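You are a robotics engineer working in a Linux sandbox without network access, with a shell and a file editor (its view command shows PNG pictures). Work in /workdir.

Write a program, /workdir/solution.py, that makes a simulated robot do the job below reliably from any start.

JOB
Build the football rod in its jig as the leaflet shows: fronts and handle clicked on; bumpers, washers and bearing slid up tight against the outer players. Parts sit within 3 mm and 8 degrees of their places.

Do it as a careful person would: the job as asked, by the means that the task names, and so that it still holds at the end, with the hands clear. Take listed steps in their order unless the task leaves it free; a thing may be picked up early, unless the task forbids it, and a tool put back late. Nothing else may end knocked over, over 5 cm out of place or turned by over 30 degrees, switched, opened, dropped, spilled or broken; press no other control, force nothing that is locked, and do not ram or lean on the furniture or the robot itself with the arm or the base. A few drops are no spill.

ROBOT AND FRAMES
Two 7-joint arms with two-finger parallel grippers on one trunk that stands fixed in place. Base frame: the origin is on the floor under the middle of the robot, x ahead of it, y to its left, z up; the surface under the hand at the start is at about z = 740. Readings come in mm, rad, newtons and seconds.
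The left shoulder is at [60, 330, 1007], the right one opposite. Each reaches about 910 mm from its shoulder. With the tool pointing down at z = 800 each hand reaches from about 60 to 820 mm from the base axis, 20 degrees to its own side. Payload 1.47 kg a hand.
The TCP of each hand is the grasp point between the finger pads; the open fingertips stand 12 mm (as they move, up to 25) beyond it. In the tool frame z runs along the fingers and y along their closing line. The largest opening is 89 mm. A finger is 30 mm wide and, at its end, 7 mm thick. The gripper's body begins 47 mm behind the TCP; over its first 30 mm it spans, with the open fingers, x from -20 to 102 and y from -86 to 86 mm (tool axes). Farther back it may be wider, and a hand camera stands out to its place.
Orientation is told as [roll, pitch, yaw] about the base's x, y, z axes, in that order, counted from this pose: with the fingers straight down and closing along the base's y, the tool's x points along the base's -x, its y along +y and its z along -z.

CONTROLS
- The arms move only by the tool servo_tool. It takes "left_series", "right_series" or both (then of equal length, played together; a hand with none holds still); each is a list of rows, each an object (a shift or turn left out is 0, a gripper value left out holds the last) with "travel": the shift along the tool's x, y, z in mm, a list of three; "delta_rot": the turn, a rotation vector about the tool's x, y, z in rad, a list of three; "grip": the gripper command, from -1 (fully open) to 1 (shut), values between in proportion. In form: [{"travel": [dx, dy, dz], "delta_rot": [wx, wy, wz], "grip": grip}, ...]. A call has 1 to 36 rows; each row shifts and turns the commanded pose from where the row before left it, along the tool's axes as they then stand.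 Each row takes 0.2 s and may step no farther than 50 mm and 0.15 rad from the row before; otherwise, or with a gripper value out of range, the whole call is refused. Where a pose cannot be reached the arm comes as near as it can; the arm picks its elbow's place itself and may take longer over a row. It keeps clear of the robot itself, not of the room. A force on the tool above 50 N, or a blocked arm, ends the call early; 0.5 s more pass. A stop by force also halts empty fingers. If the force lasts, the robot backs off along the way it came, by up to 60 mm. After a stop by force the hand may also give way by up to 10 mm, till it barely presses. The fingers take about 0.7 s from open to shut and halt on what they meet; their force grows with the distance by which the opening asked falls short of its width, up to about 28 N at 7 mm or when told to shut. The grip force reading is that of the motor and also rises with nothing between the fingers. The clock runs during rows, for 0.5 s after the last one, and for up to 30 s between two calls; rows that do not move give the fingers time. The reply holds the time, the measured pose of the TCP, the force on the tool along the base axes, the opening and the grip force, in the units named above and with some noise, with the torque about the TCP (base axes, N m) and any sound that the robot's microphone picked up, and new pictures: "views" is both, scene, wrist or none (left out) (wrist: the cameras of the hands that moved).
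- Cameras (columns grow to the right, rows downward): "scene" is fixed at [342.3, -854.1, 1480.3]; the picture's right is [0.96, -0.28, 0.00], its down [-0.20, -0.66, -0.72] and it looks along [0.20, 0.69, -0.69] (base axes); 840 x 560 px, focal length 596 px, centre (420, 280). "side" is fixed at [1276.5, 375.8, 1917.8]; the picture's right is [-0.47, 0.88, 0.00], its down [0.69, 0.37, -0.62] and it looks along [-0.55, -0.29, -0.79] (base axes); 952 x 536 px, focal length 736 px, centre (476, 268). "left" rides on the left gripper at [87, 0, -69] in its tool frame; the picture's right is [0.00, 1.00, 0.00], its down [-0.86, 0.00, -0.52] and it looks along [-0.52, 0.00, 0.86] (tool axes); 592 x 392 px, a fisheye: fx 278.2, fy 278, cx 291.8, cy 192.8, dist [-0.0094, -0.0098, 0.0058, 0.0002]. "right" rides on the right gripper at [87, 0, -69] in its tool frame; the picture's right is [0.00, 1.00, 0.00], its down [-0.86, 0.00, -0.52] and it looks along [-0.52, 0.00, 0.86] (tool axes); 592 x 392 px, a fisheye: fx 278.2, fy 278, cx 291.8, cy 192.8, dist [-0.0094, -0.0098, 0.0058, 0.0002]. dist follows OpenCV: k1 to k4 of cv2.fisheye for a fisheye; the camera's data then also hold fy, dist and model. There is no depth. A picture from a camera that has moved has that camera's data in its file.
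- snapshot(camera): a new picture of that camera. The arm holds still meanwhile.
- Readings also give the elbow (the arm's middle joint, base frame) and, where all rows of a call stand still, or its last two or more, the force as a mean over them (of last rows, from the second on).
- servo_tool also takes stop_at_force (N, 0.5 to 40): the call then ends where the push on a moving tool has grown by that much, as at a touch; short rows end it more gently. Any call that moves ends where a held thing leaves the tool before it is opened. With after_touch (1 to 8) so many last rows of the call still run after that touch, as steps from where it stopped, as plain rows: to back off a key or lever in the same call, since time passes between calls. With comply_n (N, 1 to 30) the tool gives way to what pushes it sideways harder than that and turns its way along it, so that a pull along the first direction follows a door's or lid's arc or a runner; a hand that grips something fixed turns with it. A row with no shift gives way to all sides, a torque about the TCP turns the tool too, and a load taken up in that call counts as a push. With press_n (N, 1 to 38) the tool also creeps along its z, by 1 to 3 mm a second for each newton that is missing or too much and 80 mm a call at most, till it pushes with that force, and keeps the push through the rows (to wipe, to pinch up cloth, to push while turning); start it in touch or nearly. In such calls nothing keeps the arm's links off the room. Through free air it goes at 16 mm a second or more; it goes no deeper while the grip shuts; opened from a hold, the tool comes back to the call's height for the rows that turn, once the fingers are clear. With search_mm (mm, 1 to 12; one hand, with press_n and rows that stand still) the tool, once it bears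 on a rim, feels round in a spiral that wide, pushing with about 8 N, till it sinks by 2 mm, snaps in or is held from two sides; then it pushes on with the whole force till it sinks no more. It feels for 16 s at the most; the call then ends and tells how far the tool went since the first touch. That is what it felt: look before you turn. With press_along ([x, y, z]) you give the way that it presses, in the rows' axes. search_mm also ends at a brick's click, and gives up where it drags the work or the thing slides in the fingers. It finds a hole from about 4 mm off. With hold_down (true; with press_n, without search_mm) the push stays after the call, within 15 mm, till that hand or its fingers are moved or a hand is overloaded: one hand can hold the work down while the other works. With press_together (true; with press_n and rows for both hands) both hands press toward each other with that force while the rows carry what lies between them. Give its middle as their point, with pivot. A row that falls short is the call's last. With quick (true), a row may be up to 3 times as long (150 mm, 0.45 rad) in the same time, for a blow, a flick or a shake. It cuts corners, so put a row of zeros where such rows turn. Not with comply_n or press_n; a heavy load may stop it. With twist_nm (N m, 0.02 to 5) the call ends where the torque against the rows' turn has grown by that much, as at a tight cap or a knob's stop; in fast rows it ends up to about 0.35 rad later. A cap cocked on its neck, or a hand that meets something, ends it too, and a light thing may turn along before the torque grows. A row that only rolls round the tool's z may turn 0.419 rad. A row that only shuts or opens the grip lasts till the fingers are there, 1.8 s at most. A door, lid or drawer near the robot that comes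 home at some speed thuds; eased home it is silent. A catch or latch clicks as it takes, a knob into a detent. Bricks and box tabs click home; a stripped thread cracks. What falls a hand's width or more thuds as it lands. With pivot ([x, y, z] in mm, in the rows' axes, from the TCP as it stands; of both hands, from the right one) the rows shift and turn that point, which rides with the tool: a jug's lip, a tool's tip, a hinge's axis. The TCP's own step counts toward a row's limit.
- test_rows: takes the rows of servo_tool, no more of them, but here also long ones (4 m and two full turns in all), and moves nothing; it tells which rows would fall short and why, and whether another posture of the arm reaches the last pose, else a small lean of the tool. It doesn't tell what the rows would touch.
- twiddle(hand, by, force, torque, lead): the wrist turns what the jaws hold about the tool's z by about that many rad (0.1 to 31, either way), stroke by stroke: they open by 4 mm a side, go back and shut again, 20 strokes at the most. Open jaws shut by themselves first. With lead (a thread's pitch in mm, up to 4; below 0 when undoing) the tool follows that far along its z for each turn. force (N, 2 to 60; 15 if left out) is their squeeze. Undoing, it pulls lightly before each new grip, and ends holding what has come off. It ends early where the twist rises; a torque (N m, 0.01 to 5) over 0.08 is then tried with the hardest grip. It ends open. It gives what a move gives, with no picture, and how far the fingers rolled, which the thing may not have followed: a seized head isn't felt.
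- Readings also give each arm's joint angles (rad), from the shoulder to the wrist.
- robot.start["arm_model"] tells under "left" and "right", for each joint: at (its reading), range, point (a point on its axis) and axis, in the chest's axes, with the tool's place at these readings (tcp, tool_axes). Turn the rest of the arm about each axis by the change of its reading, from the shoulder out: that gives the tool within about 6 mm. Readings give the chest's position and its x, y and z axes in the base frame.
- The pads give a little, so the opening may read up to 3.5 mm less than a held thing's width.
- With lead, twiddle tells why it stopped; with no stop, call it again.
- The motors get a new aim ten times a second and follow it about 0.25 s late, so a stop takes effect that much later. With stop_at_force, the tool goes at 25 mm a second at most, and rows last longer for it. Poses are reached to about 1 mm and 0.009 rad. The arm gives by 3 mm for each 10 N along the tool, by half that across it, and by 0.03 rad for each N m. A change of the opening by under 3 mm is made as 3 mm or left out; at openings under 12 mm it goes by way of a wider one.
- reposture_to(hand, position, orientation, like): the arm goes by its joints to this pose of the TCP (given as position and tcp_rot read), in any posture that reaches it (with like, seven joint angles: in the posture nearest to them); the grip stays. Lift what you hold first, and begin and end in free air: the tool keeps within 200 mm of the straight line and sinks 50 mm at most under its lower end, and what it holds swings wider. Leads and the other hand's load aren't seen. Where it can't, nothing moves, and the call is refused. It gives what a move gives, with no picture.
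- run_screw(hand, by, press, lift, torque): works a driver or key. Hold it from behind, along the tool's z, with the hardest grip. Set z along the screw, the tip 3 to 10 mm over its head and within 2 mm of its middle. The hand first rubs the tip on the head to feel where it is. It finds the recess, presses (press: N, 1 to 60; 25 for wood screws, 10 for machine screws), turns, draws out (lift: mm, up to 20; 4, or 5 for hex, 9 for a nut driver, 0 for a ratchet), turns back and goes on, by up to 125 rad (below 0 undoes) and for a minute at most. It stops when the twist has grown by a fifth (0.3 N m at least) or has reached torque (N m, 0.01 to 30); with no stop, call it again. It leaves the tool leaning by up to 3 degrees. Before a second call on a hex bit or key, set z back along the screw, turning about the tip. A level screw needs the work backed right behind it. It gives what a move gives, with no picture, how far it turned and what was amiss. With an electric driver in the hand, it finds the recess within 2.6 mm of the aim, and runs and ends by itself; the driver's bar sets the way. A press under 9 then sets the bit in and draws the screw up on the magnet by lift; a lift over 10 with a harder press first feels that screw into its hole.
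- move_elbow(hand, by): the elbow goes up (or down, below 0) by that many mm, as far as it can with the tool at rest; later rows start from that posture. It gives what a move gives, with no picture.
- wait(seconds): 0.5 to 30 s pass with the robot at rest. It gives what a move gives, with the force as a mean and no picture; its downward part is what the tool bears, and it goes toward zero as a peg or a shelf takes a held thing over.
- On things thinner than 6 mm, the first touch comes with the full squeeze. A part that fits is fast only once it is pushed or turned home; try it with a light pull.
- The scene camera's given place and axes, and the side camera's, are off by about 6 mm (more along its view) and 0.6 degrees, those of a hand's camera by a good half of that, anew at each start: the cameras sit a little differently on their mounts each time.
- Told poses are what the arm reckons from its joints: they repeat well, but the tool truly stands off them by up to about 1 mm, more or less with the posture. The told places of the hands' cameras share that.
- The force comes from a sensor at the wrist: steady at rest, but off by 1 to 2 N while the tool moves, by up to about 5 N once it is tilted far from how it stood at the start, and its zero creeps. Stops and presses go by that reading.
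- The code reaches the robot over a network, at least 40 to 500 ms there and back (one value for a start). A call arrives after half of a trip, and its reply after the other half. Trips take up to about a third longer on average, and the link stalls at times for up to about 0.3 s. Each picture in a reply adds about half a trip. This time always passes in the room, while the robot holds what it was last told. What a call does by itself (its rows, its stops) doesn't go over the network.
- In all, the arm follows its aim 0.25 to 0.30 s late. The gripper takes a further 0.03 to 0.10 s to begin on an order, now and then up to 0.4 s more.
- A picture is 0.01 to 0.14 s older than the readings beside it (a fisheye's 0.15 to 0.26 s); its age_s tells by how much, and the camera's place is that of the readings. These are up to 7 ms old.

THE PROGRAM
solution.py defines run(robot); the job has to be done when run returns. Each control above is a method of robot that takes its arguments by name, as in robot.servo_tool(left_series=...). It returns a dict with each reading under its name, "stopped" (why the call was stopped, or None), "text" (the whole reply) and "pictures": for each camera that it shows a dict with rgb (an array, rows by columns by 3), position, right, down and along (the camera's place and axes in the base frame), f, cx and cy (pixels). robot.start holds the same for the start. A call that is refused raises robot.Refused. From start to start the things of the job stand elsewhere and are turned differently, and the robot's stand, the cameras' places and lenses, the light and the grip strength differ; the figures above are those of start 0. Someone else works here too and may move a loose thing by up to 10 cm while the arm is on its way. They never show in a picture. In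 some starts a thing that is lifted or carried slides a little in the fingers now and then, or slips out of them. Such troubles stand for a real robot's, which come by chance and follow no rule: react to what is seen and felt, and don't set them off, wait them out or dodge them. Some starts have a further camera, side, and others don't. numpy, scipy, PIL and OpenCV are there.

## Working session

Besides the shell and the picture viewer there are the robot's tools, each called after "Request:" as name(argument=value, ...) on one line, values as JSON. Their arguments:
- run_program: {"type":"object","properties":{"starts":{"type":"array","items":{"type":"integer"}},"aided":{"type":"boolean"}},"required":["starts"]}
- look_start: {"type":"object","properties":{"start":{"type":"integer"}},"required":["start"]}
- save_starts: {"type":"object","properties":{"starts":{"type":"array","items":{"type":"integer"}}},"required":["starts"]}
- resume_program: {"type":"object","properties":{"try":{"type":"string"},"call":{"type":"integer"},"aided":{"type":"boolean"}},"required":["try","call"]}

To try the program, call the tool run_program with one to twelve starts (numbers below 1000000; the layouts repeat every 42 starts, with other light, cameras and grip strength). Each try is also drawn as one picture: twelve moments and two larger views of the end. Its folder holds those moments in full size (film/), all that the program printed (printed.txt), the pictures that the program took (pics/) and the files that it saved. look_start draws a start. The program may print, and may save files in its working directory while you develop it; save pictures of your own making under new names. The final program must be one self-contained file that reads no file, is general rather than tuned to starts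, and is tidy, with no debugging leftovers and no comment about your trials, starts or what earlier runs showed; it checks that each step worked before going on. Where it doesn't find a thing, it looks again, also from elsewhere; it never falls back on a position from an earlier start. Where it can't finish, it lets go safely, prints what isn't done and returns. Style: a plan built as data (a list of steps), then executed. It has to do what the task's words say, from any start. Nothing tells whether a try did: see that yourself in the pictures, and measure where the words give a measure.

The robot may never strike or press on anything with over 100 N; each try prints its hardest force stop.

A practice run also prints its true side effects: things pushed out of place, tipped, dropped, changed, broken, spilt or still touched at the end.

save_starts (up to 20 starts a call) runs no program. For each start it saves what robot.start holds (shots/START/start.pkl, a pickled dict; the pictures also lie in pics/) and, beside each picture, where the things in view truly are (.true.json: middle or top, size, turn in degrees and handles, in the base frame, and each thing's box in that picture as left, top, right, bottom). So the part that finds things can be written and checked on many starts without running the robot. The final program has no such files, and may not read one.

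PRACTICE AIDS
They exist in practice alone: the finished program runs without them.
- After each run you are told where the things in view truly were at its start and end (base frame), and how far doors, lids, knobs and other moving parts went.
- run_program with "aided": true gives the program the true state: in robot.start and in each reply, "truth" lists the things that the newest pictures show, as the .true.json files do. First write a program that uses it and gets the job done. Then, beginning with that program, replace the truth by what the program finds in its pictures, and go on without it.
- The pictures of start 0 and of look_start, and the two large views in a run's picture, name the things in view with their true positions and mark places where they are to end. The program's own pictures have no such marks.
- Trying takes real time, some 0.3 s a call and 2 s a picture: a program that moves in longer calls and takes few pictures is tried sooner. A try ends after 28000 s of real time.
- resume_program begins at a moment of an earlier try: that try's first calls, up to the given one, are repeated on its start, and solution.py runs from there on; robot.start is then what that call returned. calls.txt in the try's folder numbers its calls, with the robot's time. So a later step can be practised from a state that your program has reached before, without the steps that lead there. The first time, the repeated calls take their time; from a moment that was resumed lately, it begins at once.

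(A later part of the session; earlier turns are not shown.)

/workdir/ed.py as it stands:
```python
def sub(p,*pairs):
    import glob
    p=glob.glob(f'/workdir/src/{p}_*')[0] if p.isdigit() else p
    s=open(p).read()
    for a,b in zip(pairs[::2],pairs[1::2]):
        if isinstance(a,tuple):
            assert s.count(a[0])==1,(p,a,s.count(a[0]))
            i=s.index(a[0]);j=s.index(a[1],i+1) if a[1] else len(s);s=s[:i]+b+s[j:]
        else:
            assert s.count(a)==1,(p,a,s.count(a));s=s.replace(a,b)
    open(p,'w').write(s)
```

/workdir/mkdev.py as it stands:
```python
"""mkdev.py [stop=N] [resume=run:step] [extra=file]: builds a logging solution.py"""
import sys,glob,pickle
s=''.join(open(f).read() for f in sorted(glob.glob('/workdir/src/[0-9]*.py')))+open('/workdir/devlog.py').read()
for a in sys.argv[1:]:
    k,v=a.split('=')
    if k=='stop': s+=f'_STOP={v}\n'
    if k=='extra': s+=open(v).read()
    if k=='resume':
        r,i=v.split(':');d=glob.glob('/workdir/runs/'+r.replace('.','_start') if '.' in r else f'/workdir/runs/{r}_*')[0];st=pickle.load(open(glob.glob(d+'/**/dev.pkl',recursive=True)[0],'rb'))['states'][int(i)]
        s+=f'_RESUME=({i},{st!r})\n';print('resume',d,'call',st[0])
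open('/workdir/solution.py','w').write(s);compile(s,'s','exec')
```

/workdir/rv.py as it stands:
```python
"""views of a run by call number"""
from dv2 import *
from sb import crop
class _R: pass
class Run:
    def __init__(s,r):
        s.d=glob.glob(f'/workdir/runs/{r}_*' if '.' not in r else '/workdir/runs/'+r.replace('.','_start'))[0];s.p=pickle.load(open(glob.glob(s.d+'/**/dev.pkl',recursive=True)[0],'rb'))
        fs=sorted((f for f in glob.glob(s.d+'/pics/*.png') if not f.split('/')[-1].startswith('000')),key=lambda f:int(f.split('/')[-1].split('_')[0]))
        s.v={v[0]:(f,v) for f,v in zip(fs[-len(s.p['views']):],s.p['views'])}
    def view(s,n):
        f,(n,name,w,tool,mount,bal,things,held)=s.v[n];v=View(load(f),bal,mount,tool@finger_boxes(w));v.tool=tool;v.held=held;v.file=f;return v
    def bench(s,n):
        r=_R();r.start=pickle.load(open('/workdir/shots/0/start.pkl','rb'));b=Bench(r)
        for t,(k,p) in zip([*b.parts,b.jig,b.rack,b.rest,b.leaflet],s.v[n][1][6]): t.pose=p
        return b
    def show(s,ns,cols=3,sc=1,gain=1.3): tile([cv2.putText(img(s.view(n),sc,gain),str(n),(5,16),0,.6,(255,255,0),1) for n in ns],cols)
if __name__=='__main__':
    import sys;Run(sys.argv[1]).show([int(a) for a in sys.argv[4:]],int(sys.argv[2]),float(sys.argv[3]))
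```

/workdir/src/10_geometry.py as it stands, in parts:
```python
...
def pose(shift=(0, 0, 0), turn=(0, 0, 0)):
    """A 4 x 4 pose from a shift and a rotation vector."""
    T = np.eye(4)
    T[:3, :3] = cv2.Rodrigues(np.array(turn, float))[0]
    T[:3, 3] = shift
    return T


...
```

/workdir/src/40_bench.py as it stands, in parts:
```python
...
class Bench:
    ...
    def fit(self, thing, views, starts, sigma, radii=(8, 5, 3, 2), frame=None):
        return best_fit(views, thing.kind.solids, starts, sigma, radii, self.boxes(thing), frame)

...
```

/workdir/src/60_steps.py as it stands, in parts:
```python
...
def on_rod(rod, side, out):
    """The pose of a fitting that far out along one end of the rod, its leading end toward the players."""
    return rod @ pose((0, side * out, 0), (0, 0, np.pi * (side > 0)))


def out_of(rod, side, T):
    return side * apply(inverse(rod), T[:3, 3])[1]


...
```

```bash
cd /workdir; cat src/60_steps.py | head -457; cat src/70_plan.py
```

```text
# ---------------------------------------------------------------- pushing

class Push:
    """Drives a hand along a straight line against resistance, though the arm bends aside under load."""

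    def __init__(self, hand, way, line=None):
        self.hand, self.way, self.zero = hand, way, hand.force
        self.line = hand.tool if line is None else line
        self.snaps, self.stopped = hand.rig.snaps, None

    @property
    def snapped(self):
        return self.hand.rig.snaps > self.snaps

    @property
    def gone(self):
        return (self.hand.tool[:3, 3] - self.line[:3, 3]) @ self.way

    @property
    def force(self):
        return (self.zero - self.hand.force) @ self.way

    @property
    def over(self):
        """Whether something has snapped in or slipped out."""
        return self.snapped or "left the tool" in (self.stopped or "")

    def step(self, by, **options):
        hand = self.hand
        aside = 0.6 * (self.line[:3, 3] - hand.tool[:3, 3]) + 0.2 * (hand.force - self.zero)
        aim = pose(turn=0.6 * turn_of(self.line @ inverse(hand.tool))) @ hand.aim
        aim[:3, 3] = hand.aim[:3, 3] + aside + (by - aside @ self.way) * self.way
        self.stopped = hand.move(aim, step=max(2.0, abs(by) / 7), **options)

    def advance(self, length, most):
        """Goes on till it has gone that far, pushes with that force, or something snaps in or slips."""
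        by = 3.0
        for _ in range(60):
            before, left = self.gone, length - self.gone
            if left < 0.5 or self.force > most or self.over:
                return
            by = min(by, left + 0.5, 1 + (most - self.force) / 4 if by <= 3 else by)
            self.step(by, **({"stop_at_force": 6} if by > 4 else {}))
            by = float(np.clip(2.5 * (self.gone - before), 3, 45))

    def coax(self, length):
        """Goes on that far with little force, wriggling the load free where it catches."""
        for radius in (0.8, 1.4, 2.0, 1.4, 2.0):
            self.advance(length, 5)
            if self.gone > length - 2 or self.over:
                return
            self.ease_off()
            self.stopped = wriggle(self.hand, radius, self.way)

    def ease_off(self):
        for _ in range(8):
            if self.force > 1.5:
                self.step(-min(0.4 * self.force + 0.5, 8))


# ---------------------------------------------------------------- the players

NUDGES = [(0, 0), (0, 0), (1.2, 0), (-1.2, 0), (0, 1.2), (0, -1.2), (2.2, 0), (-2.2, 0)]


def lay_half(bench, kind, goal, above, seated):
    """Lays a half on the goal from that far above; it is to go down to within seated. Returns the hand and the half."""
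    hand = fetch(bench, bench.loose(kind), goal, bench.rig.hands)
    thing = hand.load
    for _ in range(2):
        carry(bench, hand, shifted(goal, 21 * Z))
        seen = bench.drift(look_at_load(bench, hand)) @ goal
        lose_check(bench, hand, lower(hand, seen, above, 3, 10))
        for radius in (1.2, 2.2, 3.2):
            if thing.pose[2, 3] - seen[2, 3] > seated:
                lose_check(bench, hand, wriggle(hand, radius, -Z))
        if thing.pose[2, 3] - seen[2, 3] <= seated:
            let_go(hand, 35)
            return hand, thing
    raise Trouble(f"the {kind.name} does not go down into its place")


def check_half(bench, view, thing, goal):
    goal_here = bench.drift(view) @ goal
    fit = bench.fit(thing, [view], goal_here, (2, 2, 1.5, 0.03, 0.03, 0.03))
    ends = [(-55, 0, 7), (55, 0, 7), (GROOVE, TORSO, 7)]
    off = np.abs(apply(fit.pose, ends) - apply(goal_here, ends)).max(0)
    if fit.agreement < 0.5 or np.any(off > (2.2, 2.2, 4)):
        search(bench, thing, goal)
        raise Trouble(f"the {thing.kind.name} does not lie in its place")
    thing.pose = goal


def seat_back(bench, nest):
    goal = bench.jig.pose @ pose((0, nest, BED))
    if all(thing.loose or distance(thing.pose, goal) > 1 for thing in bench.players):
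        hand, back = lay_half(bench, BACK, goal, 12, 3.5)
        check_half(bench, hand.look(), back, goal)
        back.loose = False


def press_chest(hand, goal, along):
    """Presses with shut fingers on the front at the goal, that far toward its head."""
    yaw, lean = yaw_and_lean(hand.tool)
    tops = [pad_pose(apply(goal, (along, 0, HALF + 1)), yaw, share * lean, 0) for share in (0, 0.5, 1)]
    top = next((T for T in tops if hand.reaches(T)), tops[-1])
    hand.move(shifted(top, 20 * Z), width=0)
    hand.settle(shifted(top, 7 * Z), 0.8)
    push = Push(hand, -Z)
    push.step(11, stop_at_force=4)
    push.advance(14, 45)
    push.ease_off()
    hand.move(shifted(hand.aim, 35 * Z), width=50)


def click_front(bench, nest):
    goal, snaps = bench.jig.pose @ pose((0, nest, BED + HALF)), bench.rig.snaps
    hand, front = lay_half(bench, FRONT, goal, 8, 2.4)
    for along in (10, 20, 0):
        if bench.rig.snaps == snaps:
            check_half(bench, hand.look(), front, goal)
            press_chest(hand, goal, along)
    if bench.rig.snaps == snaps:
        raise Trouble("the front did not click")
    front.pose, front.loose = goal, False


# ---------------------------------------------------------------- the rod

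Sight = namedtuple("Sight", "view y hole roll")
Place = namedtuple("Place", "side y facing")  # where a hand holds the rod, and to which end of it its camera points
BESIDE_HOLES = [Place(side, y + side * off, -side) for side, y in zip((1, -1), HOLES[1:]) for off in (60, 48, 75, 90)]
BESIDE_PLAYERS = [Place(side, y - side * off, side) for side, y in zip((1, -1), HOLES[::2]) for off in (60, 48, 72)]
NEAR_ENDS = [Place(side, side * out, -side)
             for out in (330, 310, 290, 350, 270, *range(190, 60, -20)) for side in (1, -1)]


def rod_holds(bench, goal, places):
    """For both hands, tool poses in the rod's frame, each at the first of its places that will do."""
    rod, room, holds = bench.rod, bench.room(bench.rod), {}
    for high, lean, (side, y, facing) in product((15, 19, 22), (0.3, 0.4, 0.2, 0.5, 0.1, 0, 0.6, 0.7, -0.2), places):
        hand, hold = bench.hand(side), backed(tool_pose((0, y, 0), -facing * np.pi / 2, -lean * Y), high)
        if hand not in holds and all(hand.reaches(T @ hold) and clearance(T @ hold @ gripper_boxes(26), room, 3) > 0.5
                                     for T in (rod.pose, goal)):
            holds[hand] = hold
    if len(holds) < 2:
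        for front in bench.loose(FRONT):
            if front.pose is not None and clearance(front.pose @ FRONT.boxes, rod.pose @ ROD.boxes) < 25:
                relay(bench, front)
        find_strayed_rod(bench)
        raise Trouble("the hands cannot take hold of the rod")
    return {hand: holds[hand] for hand in bench.rig.hands}


def fit_rod(bench, view, T, y, sigma):
    """Fits the rod about its point y. It starts from several places, since a reflection can pass for the outline."""
    starts = [T @ pose(across * X) for across in np.array([0, -1.2, 1.2]) * sigma[0]]
    return max((bench.fit(bench.rod, [view], starts, sigma, radii, T @ pose(y * Y))
                for radii in ((10, 6, 3, 2)[sigma[0] < 2:], (3, 2, 2))), key=lambda fit: fit.agreement)


def sight_rod(bench, hand, T, sigma):
    """Looks at the rod, expected at T, before a hand: the view, the middle of its hole and its roll (nan if none)."""
    view, y = hand.look(), HOLES[1 if hand.side > 0 else 2]
    up = -hand.tool[:3, 2] @ T[:3, :3]
    lean = pose(turn=np.arctan2(up[0], up[2]) * Y)
    fit = fit_rod(bench, view, T @ lean, y, sigma)
    seen = fit.pose @ inverse(lean)
    score, shift, roll = find_hole(view, seen, y)
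    if score < (0.38 if fit.agreement > 0.35 else 0.5):
        shift, roll = 0, np.nan
    return Sight(view, y, apply(seen, (0, y + shift, 0)), roll)


def hover_over_rod(bench, goal, places):
    """Brings both hands over the rod and returns their holds."""
    holds = rod_holds(bench, goal, places)
    for hand, hold in holds.items():
        go(bench, hand, backed(bench.rod.pose @ hold, 40), 36)
    return holds


def sight_holes(bench):
    """Corrects the rod's pose by the holes before the two hands, and returns their roll."""
    left, right = (sight_rod(bench, hand, bench.rod.pose, (3, 0, 0.5, 0.002, 0, 0.01)) for hand in bench.rig.hands)
    bench.rod.pose = rod_through(left.hole, right.hole, np.mean(HOLES[1:]))
    return (left.roll + right.roll) / 2


def take_rod(bench, holds):
    rig, rod = bench.rig, bench.rod
    rig.move({hand: [hand.aim] for hand in holds}, width=27)
    rig.settle({hand: backed(rod.pose @ hold, 24) for hand, hold in holds.items()}, 0.8)
    rig.move({hand: [backed(hand.aim, -24)] for hand in holds}, 8, stop_at_force=5)
    if all(distance(hand.tool, rod.pose @ hold) < 3.5 for hand, hold in holds.items()):
        rig.grip(rig.hands, 0)
        if all(11 < hand.width < 19 for hand in rig.hands):
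            for hand in rig.hands:
                hand.load, hand.held = rod, inverse(hand.tool) @ rod.pose
            return
        rig.grip(rig.hands, 27)
    rig.move({hand: [backed(hand.aim, HOVER)] for hand in holds})
    find_strayed_rod(bench)
    raise Trouble("the fingers did not get round the rod")


def move_rod(bench, poses):
    """Moves the rod through the poses with both hands, and raises if one of them has lost it."""
    rig = bench.rig
    stopped = rig.move({hand: [T @ inverse(hand.held) for T in poses] for hand in rig.hands}, 18)
    if "left the tool" in (stopped or "") or any(not 11 < hand.width < 19 for hand in rig.hands):
        raise Trouble("the rod is not in both hands")


def carry_rod(bench, goal):
    """Lifts the rod over all that is in the way and brings it over the goal."""
    height = max(TABLE + 86, bench.rod.pose[2, 3] + 20)
    move_rod(bench, [at_height(bench.rod.pose, height), at_height(goal, height), shifted(goal, 16 * Z)])


def lower_rod(bench, targets):
    """Lowers the rod till it touches. True if the hands got down to their targets."""
    rig = bench.rig
    rig.settle({hand: shifted(T, 13 * Z) for hand, T in targets.items()}, 0.5)
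    rig.move({hand: [shifted(hand.aim, -15 * Z)] for hand in targets}, 2.5, stop_at_force=5)
    move_rod(bench, [])
    return all(hand.tool[2, 3] - T[2, 3] < 3 for hand, T in targets.items())


def leave_rod(bench, goal):
    rig = bench.rig
    for hand in rig.hands:
        hand.load = None
    rig.grip(rig.hands, 30)
    rig.move({hand: [backed(hand.aim, 40)] for hand in rig.hands}, 20)
    bench.rod.pose = goal


def on_rest(bench):
    return shifted(bench.rest.pose, ROD_ON_REST * Z)


def return_rod(bench, turn, places):
    """Takes the rod at those places and lays it on its rest, turned by that much."""
    goal = on_rest(bench) @ pose(turn=turn * Y)
    take_rod(bench, hover_over_rod(bench, goal, places))
    carry_rod(bench, goal)
    lower_rod(bench, {hand: goal @ inverse(hand.held) for hand in bench.rig.hands})
    leave_rod(bench, on_rest(bench))


def recover_rod(bench):
    """Brings a rod that has strayed back to its rest, and sees whether it has knocked a back out of its nest."""
    find_strayed_rod(bench)
    if distance(bench.rod.pose, on_rest(bench)) > 6:
        return_rod(bench, 0, NEAR_ENDS)
    for back in [thing for thing in bench.players if not thing.loose]:
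        back.loose = True
        with suppress(Trouble):
            check_half(bench, look_at(bench, back.pose[:3, 3], 150), back, back.pose)
            back.loose = False
    for nest in NESTS:
        seat_back(bench, nest)


def take_rod_holes_up(bench, goal):
    """Takes the rod with its holes near the top. A rod that has rolled is first turned on its rest, bit by bit."""
    for turns_made in range(9):
        holds, roll = hover_over_rod(bench, goal, BESIDE_HOLES), sight_holes(bench)
        if abs(roll) < 0.4:
            return take_rod(bench, holds)
        if np.isnan(roll) and turns_made == 0:
            recover_rod(bench)
        else:
            return_rod(bench, -0.4 if roll > 0 else 0.4, BESIDE_HOLES)
    raise Trouble("the holes of the rod do not come to the top")


def hole_misses(bench, goal, sights):
    """How far each hole that was seen is from its place on the rod at the goal."""
    if any(np.isnan(sight.roll) for sight in sights):
        raise Trouble("a hole of the rod is not where it should be")
    return np.array([apply(bench.drift(sight.view) @ goal, sight.y * Y) - sight.hole for sight in sights])


def seat_rod(bench, goal, sight, slack):
    """Lays the held rod on the goal, aiming by what each hand sights before it. A roll within the slack is left."""
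    hands = bench.rig.hands
    carry_rod(bench, goal)
    for nudge in NUDGES:
        sights = [sight(bench, hand, hand.tool @ hand.held, (0.3, 0, 1.5, 0.005, 0, 0.005)) for hand in hands]
        misses, roll = hole_misses(bench, goal, sights), np.mean([seen.roll for seen in sights])
        misses[:, 1] = misses[:, 1].mean()
        for hand, miss in zip(hands, misses):
            hand.held = inverse(shifted(hand.tool, miss)) @ goal @ pose(turn=roll * (abs(roll) > slack) * Y)
        if lower_rod(bench, {hand: goal @ pose((*nudge, 0)) @ inverse(hand.held) for hand in hands}):
            return leave_rod(bench, goal)
        move_rod(bench, [shifted(goal, 16 * Z)])
    raise Trouble("the rod does not go down into its place")


def lay_rod(bench):
    goal = bench.jig.pose @ ROD_IN_JIG
    if distance(bench.rod.pose, on_rest(bench)) > 6 or bench.loose(BACK):
        recover_rod(bench)
    take_rod_holes_up(bench, goal)
    seat_rod(bench, goal, sight_rod, 0.06)
    sights = [sight_rod(bench, hand, goal, (1, 0, 2, 0.005, 0, 0.005)) for hand in bench.rig.hands]
    if np.any(np.abs(hole_misses(bench, goal, sights)) > (3, 3, 5)):
        raise Trouble("the rod does not lie over the pins")
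    bench.rod.loose = False


# ---------------------------------------------------------------- the rod with its players on

def outer_hole(side):
    return HOLES[0 if side > 0 else 2]


def outer_player(rod, side):
    return rod @ pose((-GROOVE, outer_hole(side), 0))


def in_nest(bench, view, side):
    """Whether a picture shows the outer player on that side lying in its nest."""
    goal = outer_player(bench.drift(view) @ bench.jig.pose @ ROD_IN_JIG, side)
    fit = fit_pose([view], FRONT.solids, goal, (2, 2, 2, 0.02, 0.02, 0.02), (6, 3, 2))
    return fit.agreement > 0.5 and distance(fit.pose, goal) < 3.5


def fit_player(view, rod, side, starts, sigma):
    """Finds an outer player: where the rod passes through it, and how far it is rolled from the rod's given pose."""
    fit = best_fit([view], FRONT.solids, starts, np.maximum(sigma, (0, 3, 0, 0, 0.12, 0)), (12, 8, 5, 3, 2, 2))
    if fit.agreement < 0.5:
        raise Trouble("a player on the rod is not to be seen")
    return Sight(view, outer_hole(side), apply(fit.pose, GROOVE * X), turn_of(inverse(rod) @ fit.pose)[1])


def sight_player(bench, hand, T, sigma):
    return fit_player(hand.look(), T, hand.side, outer_player(T, hand.side), sigma)


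def keep_seated(bench):
    """Lays the rod with its players back into the nests if it has been lifted out of them."""
    goal = bench.rod.pose = bench.jig.pose @ ROD_IN_JIG
    views = {side: look_at(bench, outer_player(goal, side)[:3, 3], 190, hands=[bench.hand(side)]) for side in (1, -1)}
    if all(in_nest(bench, view, side) for side, view in views.items()):
        return
    sights, height = [], TABLE + RIM + HALF
    for side, view in views.items():
        scan = Scan(view, outer_player(goal, side)[:3, 3], (90, 50), height + 7, 60)
        starts = [T for _, T in scan.run(FRONT.solids, askew(0.35, 0.05, height), "orange")[:3]]
        sights.append(fit_player(view, goal, side, [*starts, outer_player(goal, side)], (4, 4, 5, 0.03, 0.12, 0.05)))
    left, right = sights
    bench.rod.pose = rod_through(left.hole, right.hole, HOLES[1]) @ pose(turn=(left.roll + right.roll) / 2 * Y)
    take_rod(bench, hover_over_rod(bench, goal, BESIDE_PLAYERS))
    seat_rod(bench, goal, sight_player, 0.02)


# ---------------------------------------------------------------- the fittings

PROBES = [(0, 0), (0, -1.8), (0, 1.8), (1.8, 0), (-1.8, 0), (0, 0), (0, -3.4), (0, 3.4)]


def on_rod(rod, side, out):
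    """The pose of a fitting that far out along one end of the rod, its leading end toward the players."""
    return rod @ pose((0, side * out, 0), (0, 0, np.pi * (side > 0)))


def out_of(rod, side, T):
    return side * apply(inverse(rod), T[:3, 3])[1]


def seat_of(kind, side):
    """How far out from the rod's middle a fitting belongs."""
    if kind is HANDLE:
        return ROD_END - 6.5
    stack = (BUMPER, WASHER, BEARING)
    inner = sum(2 * other.half_length for other in stack[:stack.index(kind)])
    return side * outer_hole(side) + TORSO + inner + kind.half_length


def start_on_rod(bench, hand):
    """Gets the load over the rod's end. Returns the push that does it and how far out that began."""
    thing, side, rod = hand.load, hand.side, bench.rod
    entry = ROD_END + thing.kind.half_length
    for x, z in PROBES:
        carry(bench, hand, on_rod(rod.pose, side, entry + 22))
        view = look_at_load(bench, hand)
        fit = fit_rod(bench, view, rod.pose, side * ROD_END, (2, 2, 0.5, 0, 0, 0.003))
        if fit.agreement < 0.36:
            raise Trouble("the rod's end is not where it should be")
        start = on_rod(fit.pose, side, entry + 4) @ pose((x, 0, z)) @ inverse(hand.held)
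        hand.settle(start)
        push = Push(hand, -side * rod.pose[:3, 1], start)
        push.step(13, stop_at_force=9 if thing.kind in (BEARING, HANDLE) else 4)
        if push.gone <= 8 and not push.over and thing.kind is not WASHER:
            push.stopped = wriggle(hand, 1.4, push.way)
        if push.gone <= 8 and not push.over:
            push.step(-8 - push.gone)
        if push.gone > 8 or push.over:
            return push, entry + 4
    raise Trouble(f"the {thing.kind.name} does not go over the rod's end")


def slide_home(push, kind, length):
    """Slides a fitting that far and then up tight, or till it snaps in."""
    push.advance(length - 4, 40)
    if not push.snapped and push.gone > length - 6:
        push.advance(length + 4, 45 if kind is HANDLE else push.force + 5)


def thread(bench, kind, side):
    """Puts a fitting on one end of the rod and slides it as far as the hand can go. Returns it."""
    hand, rod = bench.hand(side), bench.rod
    fetch(bench, bench.loose(kind), on_rod(rod.pose, side, ROD_END + kind.half_length + 22), [hand])
    thing = hand.load
    push, out = start_on_rod(bench, hand)
    length, room = out - seat_of(kind, side), bench.room(thing, rod)
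    opened, palm = gripper_boxes(round(hand.width + 9)), gripper_boxes(round(hand.width))[6:]
    free = next((d - 5 for d in np.arange(14, length, 2)
                 if clearance(shifted(push.line, d * push.way) @ opened, room, 1) < 0
                 or clearance(shifted(push.line, d * push.way) @ palm, bench.boxes(among=[rod]), 3) < 2), None)
    push.coax(min(length - 8, free or length))
    if free is None:
        slide_home(push, kind, length)
    else:
        push.advance(free, 40)
    push.ease_off()
    thing.pose, thing.loose = on_rod(rod.pose, side, out - push.gone), False
    let_go(hand)
    return thing


def shove(bench, thing, side):
    """Pushes a fitting along the rod to its place from behind, with the fingers astride the rod."""
    hand, rod, kind = bench.hand(side), bench.rod, thing.kind
    out, width = out_of(rod.pose, side, thing.pose), 12.5 if kind is HANDLE else 21
    astride = on_rod(np.eye(4), side, out + kind.half_length + 19) @ pad_pose((0, 0, -7), -np.pi / 2, (0, 0, 0), width)
    travel(bench, hand, backed(rod.pose @ astride, HOVER), width)
    fit = fit_rod(bench, hand.look(), rod.pose, side * out, (2, 0, 0.5, 0, 0, 0.003))
    start = (fit.pose if fit.agreement > 0.45 else rod.pose) @ astride
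    hand.settle(backed(start, 28))
    hand.move(backed(hand.aim, -28), step=7, stop_at_force=2.5)
    if distance(hand.tool, start) > 3:
        hand.move(backed(hand.aim, HOVER))
        raise Trouble("the fingers did not get astride the rod")
    push = Push(hand, -side * rod.pose[:3, 1], start)
    slide_home(push, kind, out + 4 - seat_of(kind, side))
    push.ease_off()
    thing.pose = on_rod(rod.pose, side, min(out, out + 4 - push.gone))
    hand.grip(2 * kind.radius + 10)
    hand.move(shifted(hand.aim, -3 * push.way), shifted(hand.aim, HOVER * Z - 3 * push.way), step=20)




# ---------------------------------------------------------------- the plan

LEFT, RIGHT = 1, -1
ATTEMPTS = 10
Step = namedtuple("Step", "name action arguments remedy", defaults=[None])  # the remedy goes before each new attempt
PLAN = [
    Step("find the jig", find_jig, ()),
    Step("learn the left camera", calibrate, (LEFT,)),
    Step("learn the right camera", calibrate, (RIGHT,)),
    Step("find the rack and the rod", find_rack_and_rod, ()),
    Step("find the backs", find_players, (BACK, RIGHT)),
    Step("find the fronts", find_players, (FRONT, LEFT)),
    Step("lay the left back in its nest", seat_back, (NESTS[0],)),
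    Step("lay the middle back in its nest", seat_back, (NESTS[1],)),
    Step("lay the right back in its nest", seat_back, (NESTS[2],)),
    Step("lay the rod over the pins", lay_rod, ()),
    Step("click the right front on", click_front, (NESTS[2],)),
    Step("click the middle front on", click_front, (NESTS[1],)),
    Step("click the left front on", click_front, (NESTS[0],)),
    Step("slide the left bumper on", fit_ring, (BUMPER, LEFT), keep_seated),
    Step("slide the right bumper on", fit_ring, (BUMPER, RIGHT), keep_seated),
    Step("slide the left washer on", fit_ring, (WASHER, LEFT), keep_seated),
    Step("slide the right washer on", fit_ring, (WASHER, RIGHT), keep_seated),
    Step("slide the bearing on", fit_ring, (BEARING, RIGHT), keep_seated),
    Step("click the handle on", click_handle, (), keep_seated),
    Step("see that the right side is still tight", fit_ring, (BEARING, RIGHT), keep_seated),
    Step("see that the left side is still tight", fit_ring, (WASHER, LEFT), keep_seated),
]


def empty_hands(bench):
    """Sets what a hand holds down on the free table, or else lowers it where it is till it touches, and lets go."""
    rig = bench.rig
    for hand in rig.hands:
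        if hand.load and hand.lost_load:
            hand.load = None
        if hand.load not in (None, bench.rod):
            with suppress(Exception):
                put_aside(bench, hand)
    holding = [hand for hand in rig.hands if hand.load]
    if holding:
        rig.move({hand: [shifted(hand.aim, -120 * Z)] for hand in holding}, 5, stop_at_force=4)
        for hand in holding:
            hand.load = None
        rig.grip(holding, max(hand.width for hand in holding) + 12)
        rig.move({hand: [backed(hand.aim, HOVER)] for hand in holding}, 20)


def perform(bench, step):
    """Does a step, trying again from what is then seen if it goes wrong. False if it stays undone."""
    for attempt in range(ATTEMPTS):
        try:
            if attempt and step.remedy:
                step.remedy(bench)
            step.action(bench, *step.arguments)
            return True
        except Exception as trouble:
            print(f"{step.name}: {trouble}")
            empty_hands(bench)
    return False


def run(robot):
    bench = Bench(robot)
    undone = list(PLAN)
    while undone and perform(bench, undone[0]):
        undone.pop(0)
    for hand in bench.rig.hands:
        with suppress(Exception):
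            park(bench, hand)
    print("Not done: " + "; ".join(step.name for step in undone) if undone else "The football rod is built.")
```

```bash
cd /workdir; cat > tmp/e.py <<'EOF'
import sys; sys.path.insert(0,'/workdir')
from ed import sub
sub('60','''            if fit.agreement > least:
                out = out_of(seen, side, fit.pose) + (starts is cocked) * kind.radius * abs(fit.pose[2, 1])
                thing.pose = on_rod(rod.pose, side, out)
                return out - seat
''','''            found = out_of(seen, side, fit.pose) + (starts is cocked) * kind.radius * abs(fit.pose[2, 1])
            if fit.agreement > least and found > seat - 2.5:
                thing.pose = on_rod(rod.pose, side, found)
                return found - seat
''','(1.5, 1.8, 2.3)','(1.2, 1.8, 2.3)')
EOF
python tmp/e.py; cat dv2.py | head -20; time python m69.py
```

```text
from dv import load,save,truth,glob,json,pickle
import glob as _g
for f in sorted(_g.glob('/workdir/src/[0-9]*.py')): exec(compile(open(f).read(),f,'exec'))
def draw(view,fit,s=2,gain=1.4):
    im=cv2.resize(np.clip(view.rgb*gain,0,255).astype(np.uint8),None,fx=s,fy=s,interpolation=cv2.INTER_CUBIC);k=0
    for v,pts,pix,acr,w in fit.matches:
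        m=fit.miss[k:k+len(w)];k+=len(w)
        if v is view:
            for p,ww,mm in zip(pix+acr*m[:,None],w,m):
                cv2.circle(im,tuple(int(q) for q in (p+.5)*s),1 if s>2 else 0,(0,255,0) if ww>.3 and abs(mm)<1 else (255,0,255),-1)
    return im
ML,MR=np.load('/workdir/tmp/M0l.npy'),np.load('/workdir/tmp/M0r.npy')
def V0(run,n):
    f=glob.glob(f'/workdir/runs/{run}_start0/pics/{n:03d}_*.png')[0];p=load(f);return View(p,white_balance(load(f"/workdir/shots/0/pics/000_{f.split("_")[-1]}")),ML if 'left' in f else MR if 'right' in f else np.eye(4))
def grid(v,cx,cy,z,hx,hy,s=6,step=10,gain=1.8):
    A,B=np.meshgrid(np.arange(hx,-hx,-1/s),np.arange(hy,-hy,-1/s),indexing='ij')
    im=np.clip(v.sample(v.pixels(np.stack([cx+A,cy+B,np.full_like(A,z)],-1)))*gain,0,255).astype(np.uint8)
    for a in np.arange(-hx//step*step+step,hx,step): im[int((hx-a)*s),::4]=(255,0,0) if a==0 else (255,255,0)
    for b in np.arange(-hy//step*step+step,hy,step): im[::4,int((hy-b)*s)]=(255,0,0) if b==0 else (255,255,0)
    return im
191 247
gap 28.57 16 393 0.9 nan 0.77 1
gap 28.61 16 430 -0.0 0.0 0.67 4
gap 32.102 17 635 233.9 233.9 0.58 5
gap 32.90 20 493 -0.0 3.6 0.77 3
rod 28.52 14 334 0.52 0.73 -1.2
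rod 28.59 14 277 0.38 0.89 5.8
rod 32.87 14 286 0.5 0.96 4.1
rod 32.87 14 308 0.49 0.92 4.0
real	1m2.399s
user	2m1.445s
sys	0m1.512s
```

```bash
cd /workdir; cat src/30_hands.py; cat devlog.py
```

```text
# ---------------------------------------------------------------- the hands

OPEN = 88.8
SPAN = 636.0
FOLDED = 260.0
WRIST = 247.0
CAMERA = np.array([87.0, 0.0, -69.0])


class Trouble(Exception):
    """A step went otherwise than planned."""


def tip_length(width):
    """How far the fingertips stand beyond the TCP at an opening."""
    return np.sqrt(55.0 ** 2 - (width / 2 - 9.0) ** 2) - 29.9


def finger_boxes(width):
    """The fingers, their links and the palm, in the tool's frame."""
    half, tip = width / 2, tip_length(width)
    parts = [((-15, 15), (half, half + 7), (tip - 10, tip)), ((-15, 15), (half, half + 12), (tip - 45, tip - 10)),
             ((-16, 16), (half - 2, half + 24), (tip - 60, tip - 45)),
             ((-18, 18), (0, half + 45), (tip - 105, tip - 60))]
    return np.array([box(xs, side * np.array(ys), zs) for xs, ys, zs in parts for side in (-1, 1)])


@lru_cache(64)
def gripper_boxes(width):
    body = [box((-20, 102), (-50, 50), (-77, -47)), box((-45, 110), (-52, 52), (-140, -77)),
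            box((-60, 60), (-60, 60), (-300, -140))]
    return np.concatenate([finger_boxes(width), body])


def tool_pose(position, yaw, lean=(0, 0, 0)):
    """Fingers down, turned by yaw and then leant by a rotation vector of the base frame."""
    return pose(position, lean) @ pose(turn=(0, 0, yaw)) @ TOOL_DOWN


def yaw_and_lean(T):
    axis = np.cross(-Z, T[:3, 2])
    lean = unit(axis) * np.arctan2(np.linalg.norm(axis), -T[2, 2])
    return yaw_of(pose(turn=-lean) @ T @ TOOL_DOWN), lean


class Hand:
    """One arm with its gripper and camera. load is the thing it holds, held that thing's pose in the tool's frame."""

    def __init__(self, rig, name):
        self.rig, self.name = rig, name
        self.side = 1 if name == "left" else -1
        self.shoulder = np.add(rig.reading["chest position"], rig.reading["arm_model"][name]["point"][0])
        self.mount, self.balance = np.eye(4), white_balance(rig.reading["pictures"][name])
        self.load, self.held = None, None
        self.aim = self.tool
        self.yaw = self.wound_yaw(self.aim)

    @property
    def tool(self):
        turn = Rotation.from_euler("xyz", self.rig.reading[self.name + "_tcp_rot"]).as_rotvec()
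        return pose(self.rig.reading[self.name + "_position"], turn) @ TOOL_DOWN

    @property
    def width(self):
        return self.rig.reading[self.name + "_width"]

    @property
    def shut(self):
        return self.width < 2

    @property
    def grip_force(self):
        return self.rig.reading[self.name + "_grip_force"]

    @property
    def lost_load(self):
        """Whether the fingers have nothing to press on. Rubber is held too softly to tell by the force."""
        return self.shut or (self.grip_force < 3 and self.load.kind is not BUMPER)

    @property
    def force(self):
        return np.array(self.rig.reading[self.name + "_wrist_force"], float)

    @property
    def twist(self):
        """How far the upper arm is rolled from the posture with the elbow up. Rows let it drift."""
        return abs(self.rig.reading[self.name + "_joint angles"][2])

    def posture(self, position, axis, yaw):
        """How far the wrist is from the shoulder (up to 648 mm) and the last joint from its stop (0 to 2 pi)."""
        out = position - WRIST * axis - self.shoulder
        along = out @ axis
        aside = np.sqrt(np.maximum(np.sum(out ** 2, -1) - along ** 2, 0))
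        return np.hypot(along, aside - 76), self.side * (yaw - np.arctan2(out[..., 1], out[..., 0]))

    def wound_yaw(self, T):
        """The yaw of a tool pose, counted the way round that the last joint allows."""
        yaw = yaw_and_lean(T)[0]
        return yaw - self.side * 2 * np.pi * np.floor((self.posture(T[:3, 3], T[:3, 2], yaw)[1] + 0.3) / (2 * np.pi))

    def stretch(self, T):
        return self.posture(T[:3, 3], T[:3, 2], 0)[0]

    def reaches(self, T, span=SPAN):
        stretch, turn = self.posture(T[:3, 3], T[:3, 2], self.wound_yaw(T))
        from_other_arm = np.linalg.norm(T[:2, 3] - self.shoulder[:2] * (1, -1))
        return 165 < stretch < span and 0.12 < turn < 2 * np.pi - 0.45 and from_other_arm > 280

    def drawn_in(self, T):
        """The tool pose, moved level toward the shoulder if it is out of reach."""
        return shifted(T, 1.2 * max(self.stretch(T) - SPAN - 4, 0) * unit((self.shoulder - T[:3, 3]) * (1, 1, 0)))

    def boxes(self, width):
        """The gripper at an opening, with its load, in the tool's frame."""
        gripper = gripper_boxes(round(width))
        return np.concatenate([gripper, self.held @ self.load.kind.boxes]) if self.load else gripper

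    def line(self, start, yaw, goal, step, count=None):
        """Poses from start to goal, turning the way that the wrist allows, and the yaw at the end."""
        lean, (end_yaw, end_lean) = yaw_and_lean(start)[1], yaw_and_lean(goal)
        turn = wrap(end_yaw - yaw)
        if abs(turn) > 0.35:
            turn = self.wound_yaw(goal) - yaw
        swing = np.hypot(turn, np.linalg.norm(end_lean - lean)) + 0.4 * min(abs(turn), np.linalg.norm(end_lean - lean))
        count = count or int(max(distance(start, goal) / step, swing / 0.13)) + 1
        shift, tilt = goal[:3, 3] - start[:3, 3], end_lean - lean
        poses = [tool_pose(start[:3, 3] + shift * s, yaw + turn * s, lean + tilt * s)
                 for s in np.arange(1, count + 1) / count]
        return poses, yaw + turn

    def move(self, *goals, step=45.0, width=None, **options):
        return self.rig.move({self: goals}, step, width, **options)

    def settle(self, goal, tolerance=0.5):
        return self.rig.settle({self: goal}, tolerance)

    def swing(self, goal):
        """Goes by the joints to a pose high in the air with the fingers down, and ends with the elbow up."""
        robot, out, yaw = self.rig.robot, goal[:3, 3] - self.shoulder, self.wound_yaw(goal)
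        like = [-self.side * np.arctan2(out[1], out[0]), 0, 0, 2, 0, 1.2, self.posture(goal[:3, 3], -Z, yaw)[1] - np.pi]
        with suppress(robot.Refused):
            self.rig.reading.update(robot.reposture_to(
                hand=self.name, position=goal[:3, 3].tolist(), orientation=[0, 0, float(wrap(yaw))],
                like=[float(angle) for angle in like]))
            self.aim, self.yaw = self.tool, self.wound_yaw(self.tool)

    def ease_arm(self):
        """Helps an arm that has fallen short of its goal: the elbow goes up, and a folded arm also out."""
        with suppress(self.rig.robot.Refused):
            self.rig.reading.update(self.rig.robot.move_elbow(hand=self.name, by=150))
        if self.stretch(self.tool) < FOLDED:
            self.move(shifted(self.aim, 70 * Z + 55 * unit((self.tool[:3, 3] - self.shoulder) * (1, 1, 0))), step=20)

    def grip(self, width):
        self.rig.grip([self], width)
        return self.width

    def view(self, picture):
        return View(picture, self.balance, self.mount, self.tool @ finger_boxes(self.width))

    def look(self):
        time.sleep(0.25)  # a picture is that much older than its readings
        self.rig.reading.update(self.rig.robot.snapshot(camera=self.name))
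        return self.view(self.rig.reading["pictures"][self.name])


class Rig:
    """The robot with its latest readings."""

    def __init__(self, robot):
        self.robot, self.reading = robot, dict(robot.start)
        self.left, self.right = Hand(self, "left"), Hand(self, "right")
        self.hands = (self.left, self.right)
        self.snaps = 0

    def send(self, series, **options):
        reply = self.robot.servo_tool(**{hand.name + "_series": rows for hand, rows in series.items()}, **options)
        self.reading.update(reply)
        self.snaps += any(line.startswith("heard") and "snap" in line for line in reply["text"].splitlines())
        for hand in self.hands:
            if hand.load:
                hand.load.pose = hand.tool @ hand.held
        return reply["stopped"] or ("out of reach" if "out of reach" in reply["text"] else None)

    def grip(self, hands, width):
        self.send({hand: [{"grip": float(np.clip(1 - 2 * width / OPEN, -1, 1))}] for hand in hands})

    def move(self, goals, step=45.0, width=None, **options):
        """Moves one hand or both through their goal poses. Returns why it was stopped, or None."""
        paths = {hand: [hand.aim] for hand in goals}
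        yaws = {hand: hand.yaw for hand in goals}
        for leg in zip(*goals.values()):
            count = max(len(hand.line(paths[hand][-1], yaws[hand], goal, step)[0]) for hand, goal in zip(goals, leg))
            for hand, goal in zip(goals, leg):
                poses, yaws[hand] = hand.line(paths[hand][-1], yaws[hand], goal, step, count)
                paths[hand] += poses
        length = len(next(iter(paths.values())))
        for first in range(0, length - 1, 36):
            series = {}
            for hand, path in paths.items():
                steps = [inverse(a) @ b for a, b in zip(path[first:first + 36], path[first + 1:])]
                series[hand] = [{"travel": T[:3, 3].tolist(), "delta_rot": turn_of(T).tolist()} for T in steps]
                if width is not None:
                    series[hand][0]["grip"] = float(np.clip(1 - 2 * width / OPEN, -1, 1))
            stopped = self.send(series, **options)
            for hand, path in paths.items():
                self.track(hand, path[first:first + 37], stopped or "press_n" in options)
            if stopped:
                return stopped
        return None

    @staticmethod
    def track(hand, path, cut_short):
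        """Keeps up with where the arm is commanded to be, which its readings scatter round."""
        reached = min(range(len(path)), key=lambda i: np.linalg.norm((path[i] - hand.tool) * (100, 100, 100, 1)))
        for T in path[1:reached + 1] + [hand.tool]:
            hand.yaw += wrap(yaw_and_lean(T)[0] - hand.yaw)
        off = inverse(path[-1]) @ hand.tool
        loaded = np.linalg.norm(hand.force) > 4
        share = 1.0 if cut_short or (np.linalg.norm(off[:3, 3]) > 2.5 and not loaded) else 0.0 if loaded else 0.3
        hand.aim = path[-1] @ pose(share * off[:3, 3], share * turn_of(off))

    def settle(self, goals, tolerance=0.5):
        """Moves to the goals and trims the positions until the readings agree with them."""
        stopped = self.move({hand: [goal] for hand, goal in goals.items()}, 25.0)
        for _ in range(3):
            offs = {hand: goal[:3, 3] - hand.tool[:3, 3] for hand, goal in goals.items()}
            trims = {hand: [shifted(hand.aim, 0.6 * off)] for hand, off in offs.items()
                     if np.linalg.norm(off) > tolerance}
            if stopped or not trims:
                break
            stopped = self.move(trims)
        return stopped


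# ---- development logging
import sys as _sys, pickle as _pickle, traceback as _tb
_N=[0];_B=[None];_P=[0]
_print=print;_LOG=[]
def print(*a):
    s=' '.join(str(x) for x in a)
    with open('dev.log','a') as f: f.write(s+'\n')
    if not s.startswith((' ','STEP')): _print(f'#{_N[0]}',s[:900] if s.startswith('Trace') else s.split(': ')[-1][:70])
class _Count:
    def __init__(s,r): s.r=r;s.start=r.start;s.Refused=r.Refused
    def __getattr__(s,k):
        f=getattr(s.r,k)
        def g(**a):
            _N[0]+=1;r=f(**a);_P[0]+=len(r.get('pictures') or {});return r
        return g
for _k in ('swing','ease_arm'):
    def _w(f,k):
        def g(h,*a):
            n=h.rig.reading['time_s'];f(h,*a);print(f"    #{_N[0]} {k} {h.name} {'REFUSED ' if n==h.rig.reading['time_s'] else ''}p={h.tool[:3,3].round()} j={np.round(h.rig.reading[h.name+'_joint angles'],1).tolist()}")
        return g
    setattr(Hand,_k,_w(getattr(Hand,_k),_k))
_send=Rig.send
def _logsend(self,series,**o):
    r=_send(self,series,**o);R=self.reading
    snd=[l.split(';')[0].replace('the force on the tool changed by as much as was asked','FORCE')[:110] for l in R['text'].split('\n') if l.split(':')[0] not in ('time_s','chest position','chest axes','stops so far') and (l.startswith(('left hand','right hand')) or not l.startswith(('left','right','truth')))]
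    for h in series:
        y,l=yaw_and_lean(h.tool)
        print(f"    #{_N[0]} {R['time_s']:.0f}s {h.name[0]} n={len(series[h])} {'saf' if o else ''} p={R[h.name+'_position']} yaw={y:.2f} lean={l[:2].round(2)} w={h.width} g={h.grip_force} F={R[h.name+'_wrist_force']} j={np.round(R[h.name+'_joint angles'],1).tolist()}".replace(', ',' '),snd or '')
        _JOINTS.append((_N[0],h.name,h.tool,R[h.name+'_joint angles'],R[h.name+'_elbow']))
    return r
Rig.send=_logsend
_look=Hand.look
def _loglook(self):
    v=_look(self);_A.clear();print(f"  look #{_N[0]} {self.name} by {_sys._getframe(1).f_code.co_name}/{_sys._getframe(2).f_code.co_name} w={self.width}")
    _VIEWS.append((_N[0],self.name,self.width,self.tool,self.mount,self.balance,[(t.kind.name,t.pose) for t in _things()],self.held if self.load else None));_TRUTH[_N[0]]=self.rig.reading.get('truth');return v
_VIEWS=[];_TRUTH={};_JOINTS=[]
Hand.look=_loglook
def _things(): b=_B[0];return [*b.parts,b.jig,b.rack,b.rest,b.leaflet]
def _truth(thing,T):
    ts=[t for t in _B[0].rig.reading.get('truth',[]) if t['name'].endswith(thing.kind.name)]
    if not ts: return ''
    c=apply(T,(0,0,7 if thing.kind in (BACK,FRONT) else 0));t=min(ts,key=lambda t:np.linalg.norm(c-t['centre']))
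    return f"truth {t['centre']} yaw {t['yaw']} tilt {t['tilt']} err {(c-t['centre']).round(1)}"
_fit=Bench.fit;_A=[]
def _logfit(self,thing,views,T,sigma,*a,**k):
    f=_fit(self,thing,views,T,sigma,*a,**k);who=_sys._getframe(1);who=who.f_back if who.f_code.co_name[0]=='<' else who
    _A.append(f.agreement)
    many=who.f_code.co_name in('calibrate','identify','candidates','gap_of')
    if not many: print(f"  fit {thing.kind.name} in {who.f_code.co_name} a={f.agreement:.2f}/{f.count} d={f.x[:3].round(1)} {np.degrees(f.x[3:]).round(1)} at {f.pose[:3,3].round(1)}",_truth(thing,f.pose))
    return f
Bench.fit=_logfit
def _wrap(name,show):
    f=globals()[name]
    def g(*a,**k):
        t=time.process_time();r=f(*a,**k);t=time.process_time()-t
        if r is not None or name!='plan_grasp': print(f"  {name}: {show(r,*a)}"+f" ({t:.0f}s)"*(t>1))
        return r
    globals()[name]=g
_wrap('lower',lambda r,h,g,*a:f"high {h.load.pose[2,3]-g[2,3]:.1f}")
_wrap('find_hole',lambda r,*a:np.round(r,2))
_wrap('gap_of',lambda r,b,t,s:f"{r:.1f} best {max(_A[1:]):.2f} n={len(_A)-1} {_truth(t,t.pose)}")
_wrap('plan_grasp',lambda r,*a:r and f"{r.hand.name} {r.thing.kind.name} {r.thing.pose[:2,3].round()} cost {r.cost:.2f} tool {r.grasp.tool[:3,3].round()} {yaw_and_lean(r.grasp.tool)[1].round(2)} yaw {yaw_and_lean(r.grasp.tool)[0]:.1f} open {r.opening}")
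for _n in ('relay','rake'): _wrap(_n,lambda r,*a:r)
def _show(t): return f"{t.kind.name} at {t.pose[:3,3].round(1)} x{t.pose[:3,0].round(2)} y{t.pose[:3,1].round(2)} {_truth(t,t.pose)}"
_wrap('examine',lambda r,b,t,*a:r and _show(t))
_bf=best_fit
def best_fit(*a):
    f=_bf(*a)
    if _sys._getframe(1).f_code.co_name=='moved': _A.append(f.agreement)
    return f
_wrap('look_at_load',lambda r,b,h:f"{np.round(_A,2)} in tool {h.held[:3,3].round(1)} {_show(h.load)}")
_wrap('candidates',lambda r,*a:[T[:3,3].round().tolist() for T in r[:3]])
_srun=Scan.run
def _logscan(self,*a):
    t=time.process_time();r=_srun(self,*a)
    if _sys._getframe(1).f_code.co_name not in('identify','candidates','<listcomp>'): print(f"  scan in {_sys._getframe(1).f_code.co_name}",[(round(float(s),2),*T[:2,3].round().tolist()) for s,T in r[:5]],f"{time.process_time()-t:.1f}s")
    return r
Scan.run=_logscan
_STATES={}
def _state(b):
    return dict(things=[(None if t.pose is None else t.pose.tolist(),t.loose) for t in _things()],hands=[(h.mount.tolist(),h.balance.tolist(),h.aim.tolist(),float(h.yaw)) for h in b.rig.hands])
def _dump():
    _pickle.dump(dict(states=_STATES,views=_VIEWS,joints=_JOINTS,truth=_TRUTH),open('dev.pkl','wb'))
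_perform=perform
def perform(bench,step):
    _B[0]=bench;i=next(i for i,s in enumerate(_PLAN) if s is step)
    print(f"STEP {i} {step.name} after call {_N[0]} t={bench.rig.reading['time_s']:.0f} cpu={time.process_time():.0f}");_STATES[i]=(_N[0],_state(bench));_dump()
    if i>=_STOP: return False
    r=_perform(bench,step)
    if step.action is calibrate:
        h=bench.hand(*step.arguments);print('  mount',h.mount[:3,3].round(2),turn_of(h.mount).round(4),'jig',bench.jig.pose[:3,3].round(2),round(yaw_of(bench.jig.pose),4))
    return r
_empty=empty_hands
def empty_hands(b):
    e=_sys.exc_info()[1]
    if not isinstance(e,Trouble): print(_tb.format_exc()[-800:])
    _empty(b)
_PLAN=list(PLAN);_STOP=99;_RESUME=None
_Bench=Bench
def Bench(robot):
    if _RESUME:
        robot.start['arm_model']={'left':{'point':[[60,330,0]]},'right':{'point':[[60,-330,0]]}}
        robot.start['pictures']={k:{'rgb':np.full((8,8,3),99)} for k in('left','right')}
    b=_B[0]=_Bench(robot)
    if _RESUME:
        i,(_N[0],st)=_RESUME;del PLAN[:i]
        for t,(p,l) in zip(_things(),st['things']): t.pose,t.loose=None if p is None else np.array(p),l
        for h,(m,ba,a,y) in zip(b.rig.hands,st['hands']): h.mount,h.balance,h.aim,h.yaw=np.array(m),np.array(ba,np.float32),np.array(a),y
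    return b
_run=run
def run(robot):
    np.set_printoptions(suppress=True)
    try: _run(_Count(robot))
    except Exception: print(_tb.format_exc())
    _dump()
```

```bash
cd /workdir; awk 'length>120' src/*.py; python mkdev.py; python -m pyflakes solution.py 2>&1 | head
```

```text
python3.13: No module named pyflakes
```

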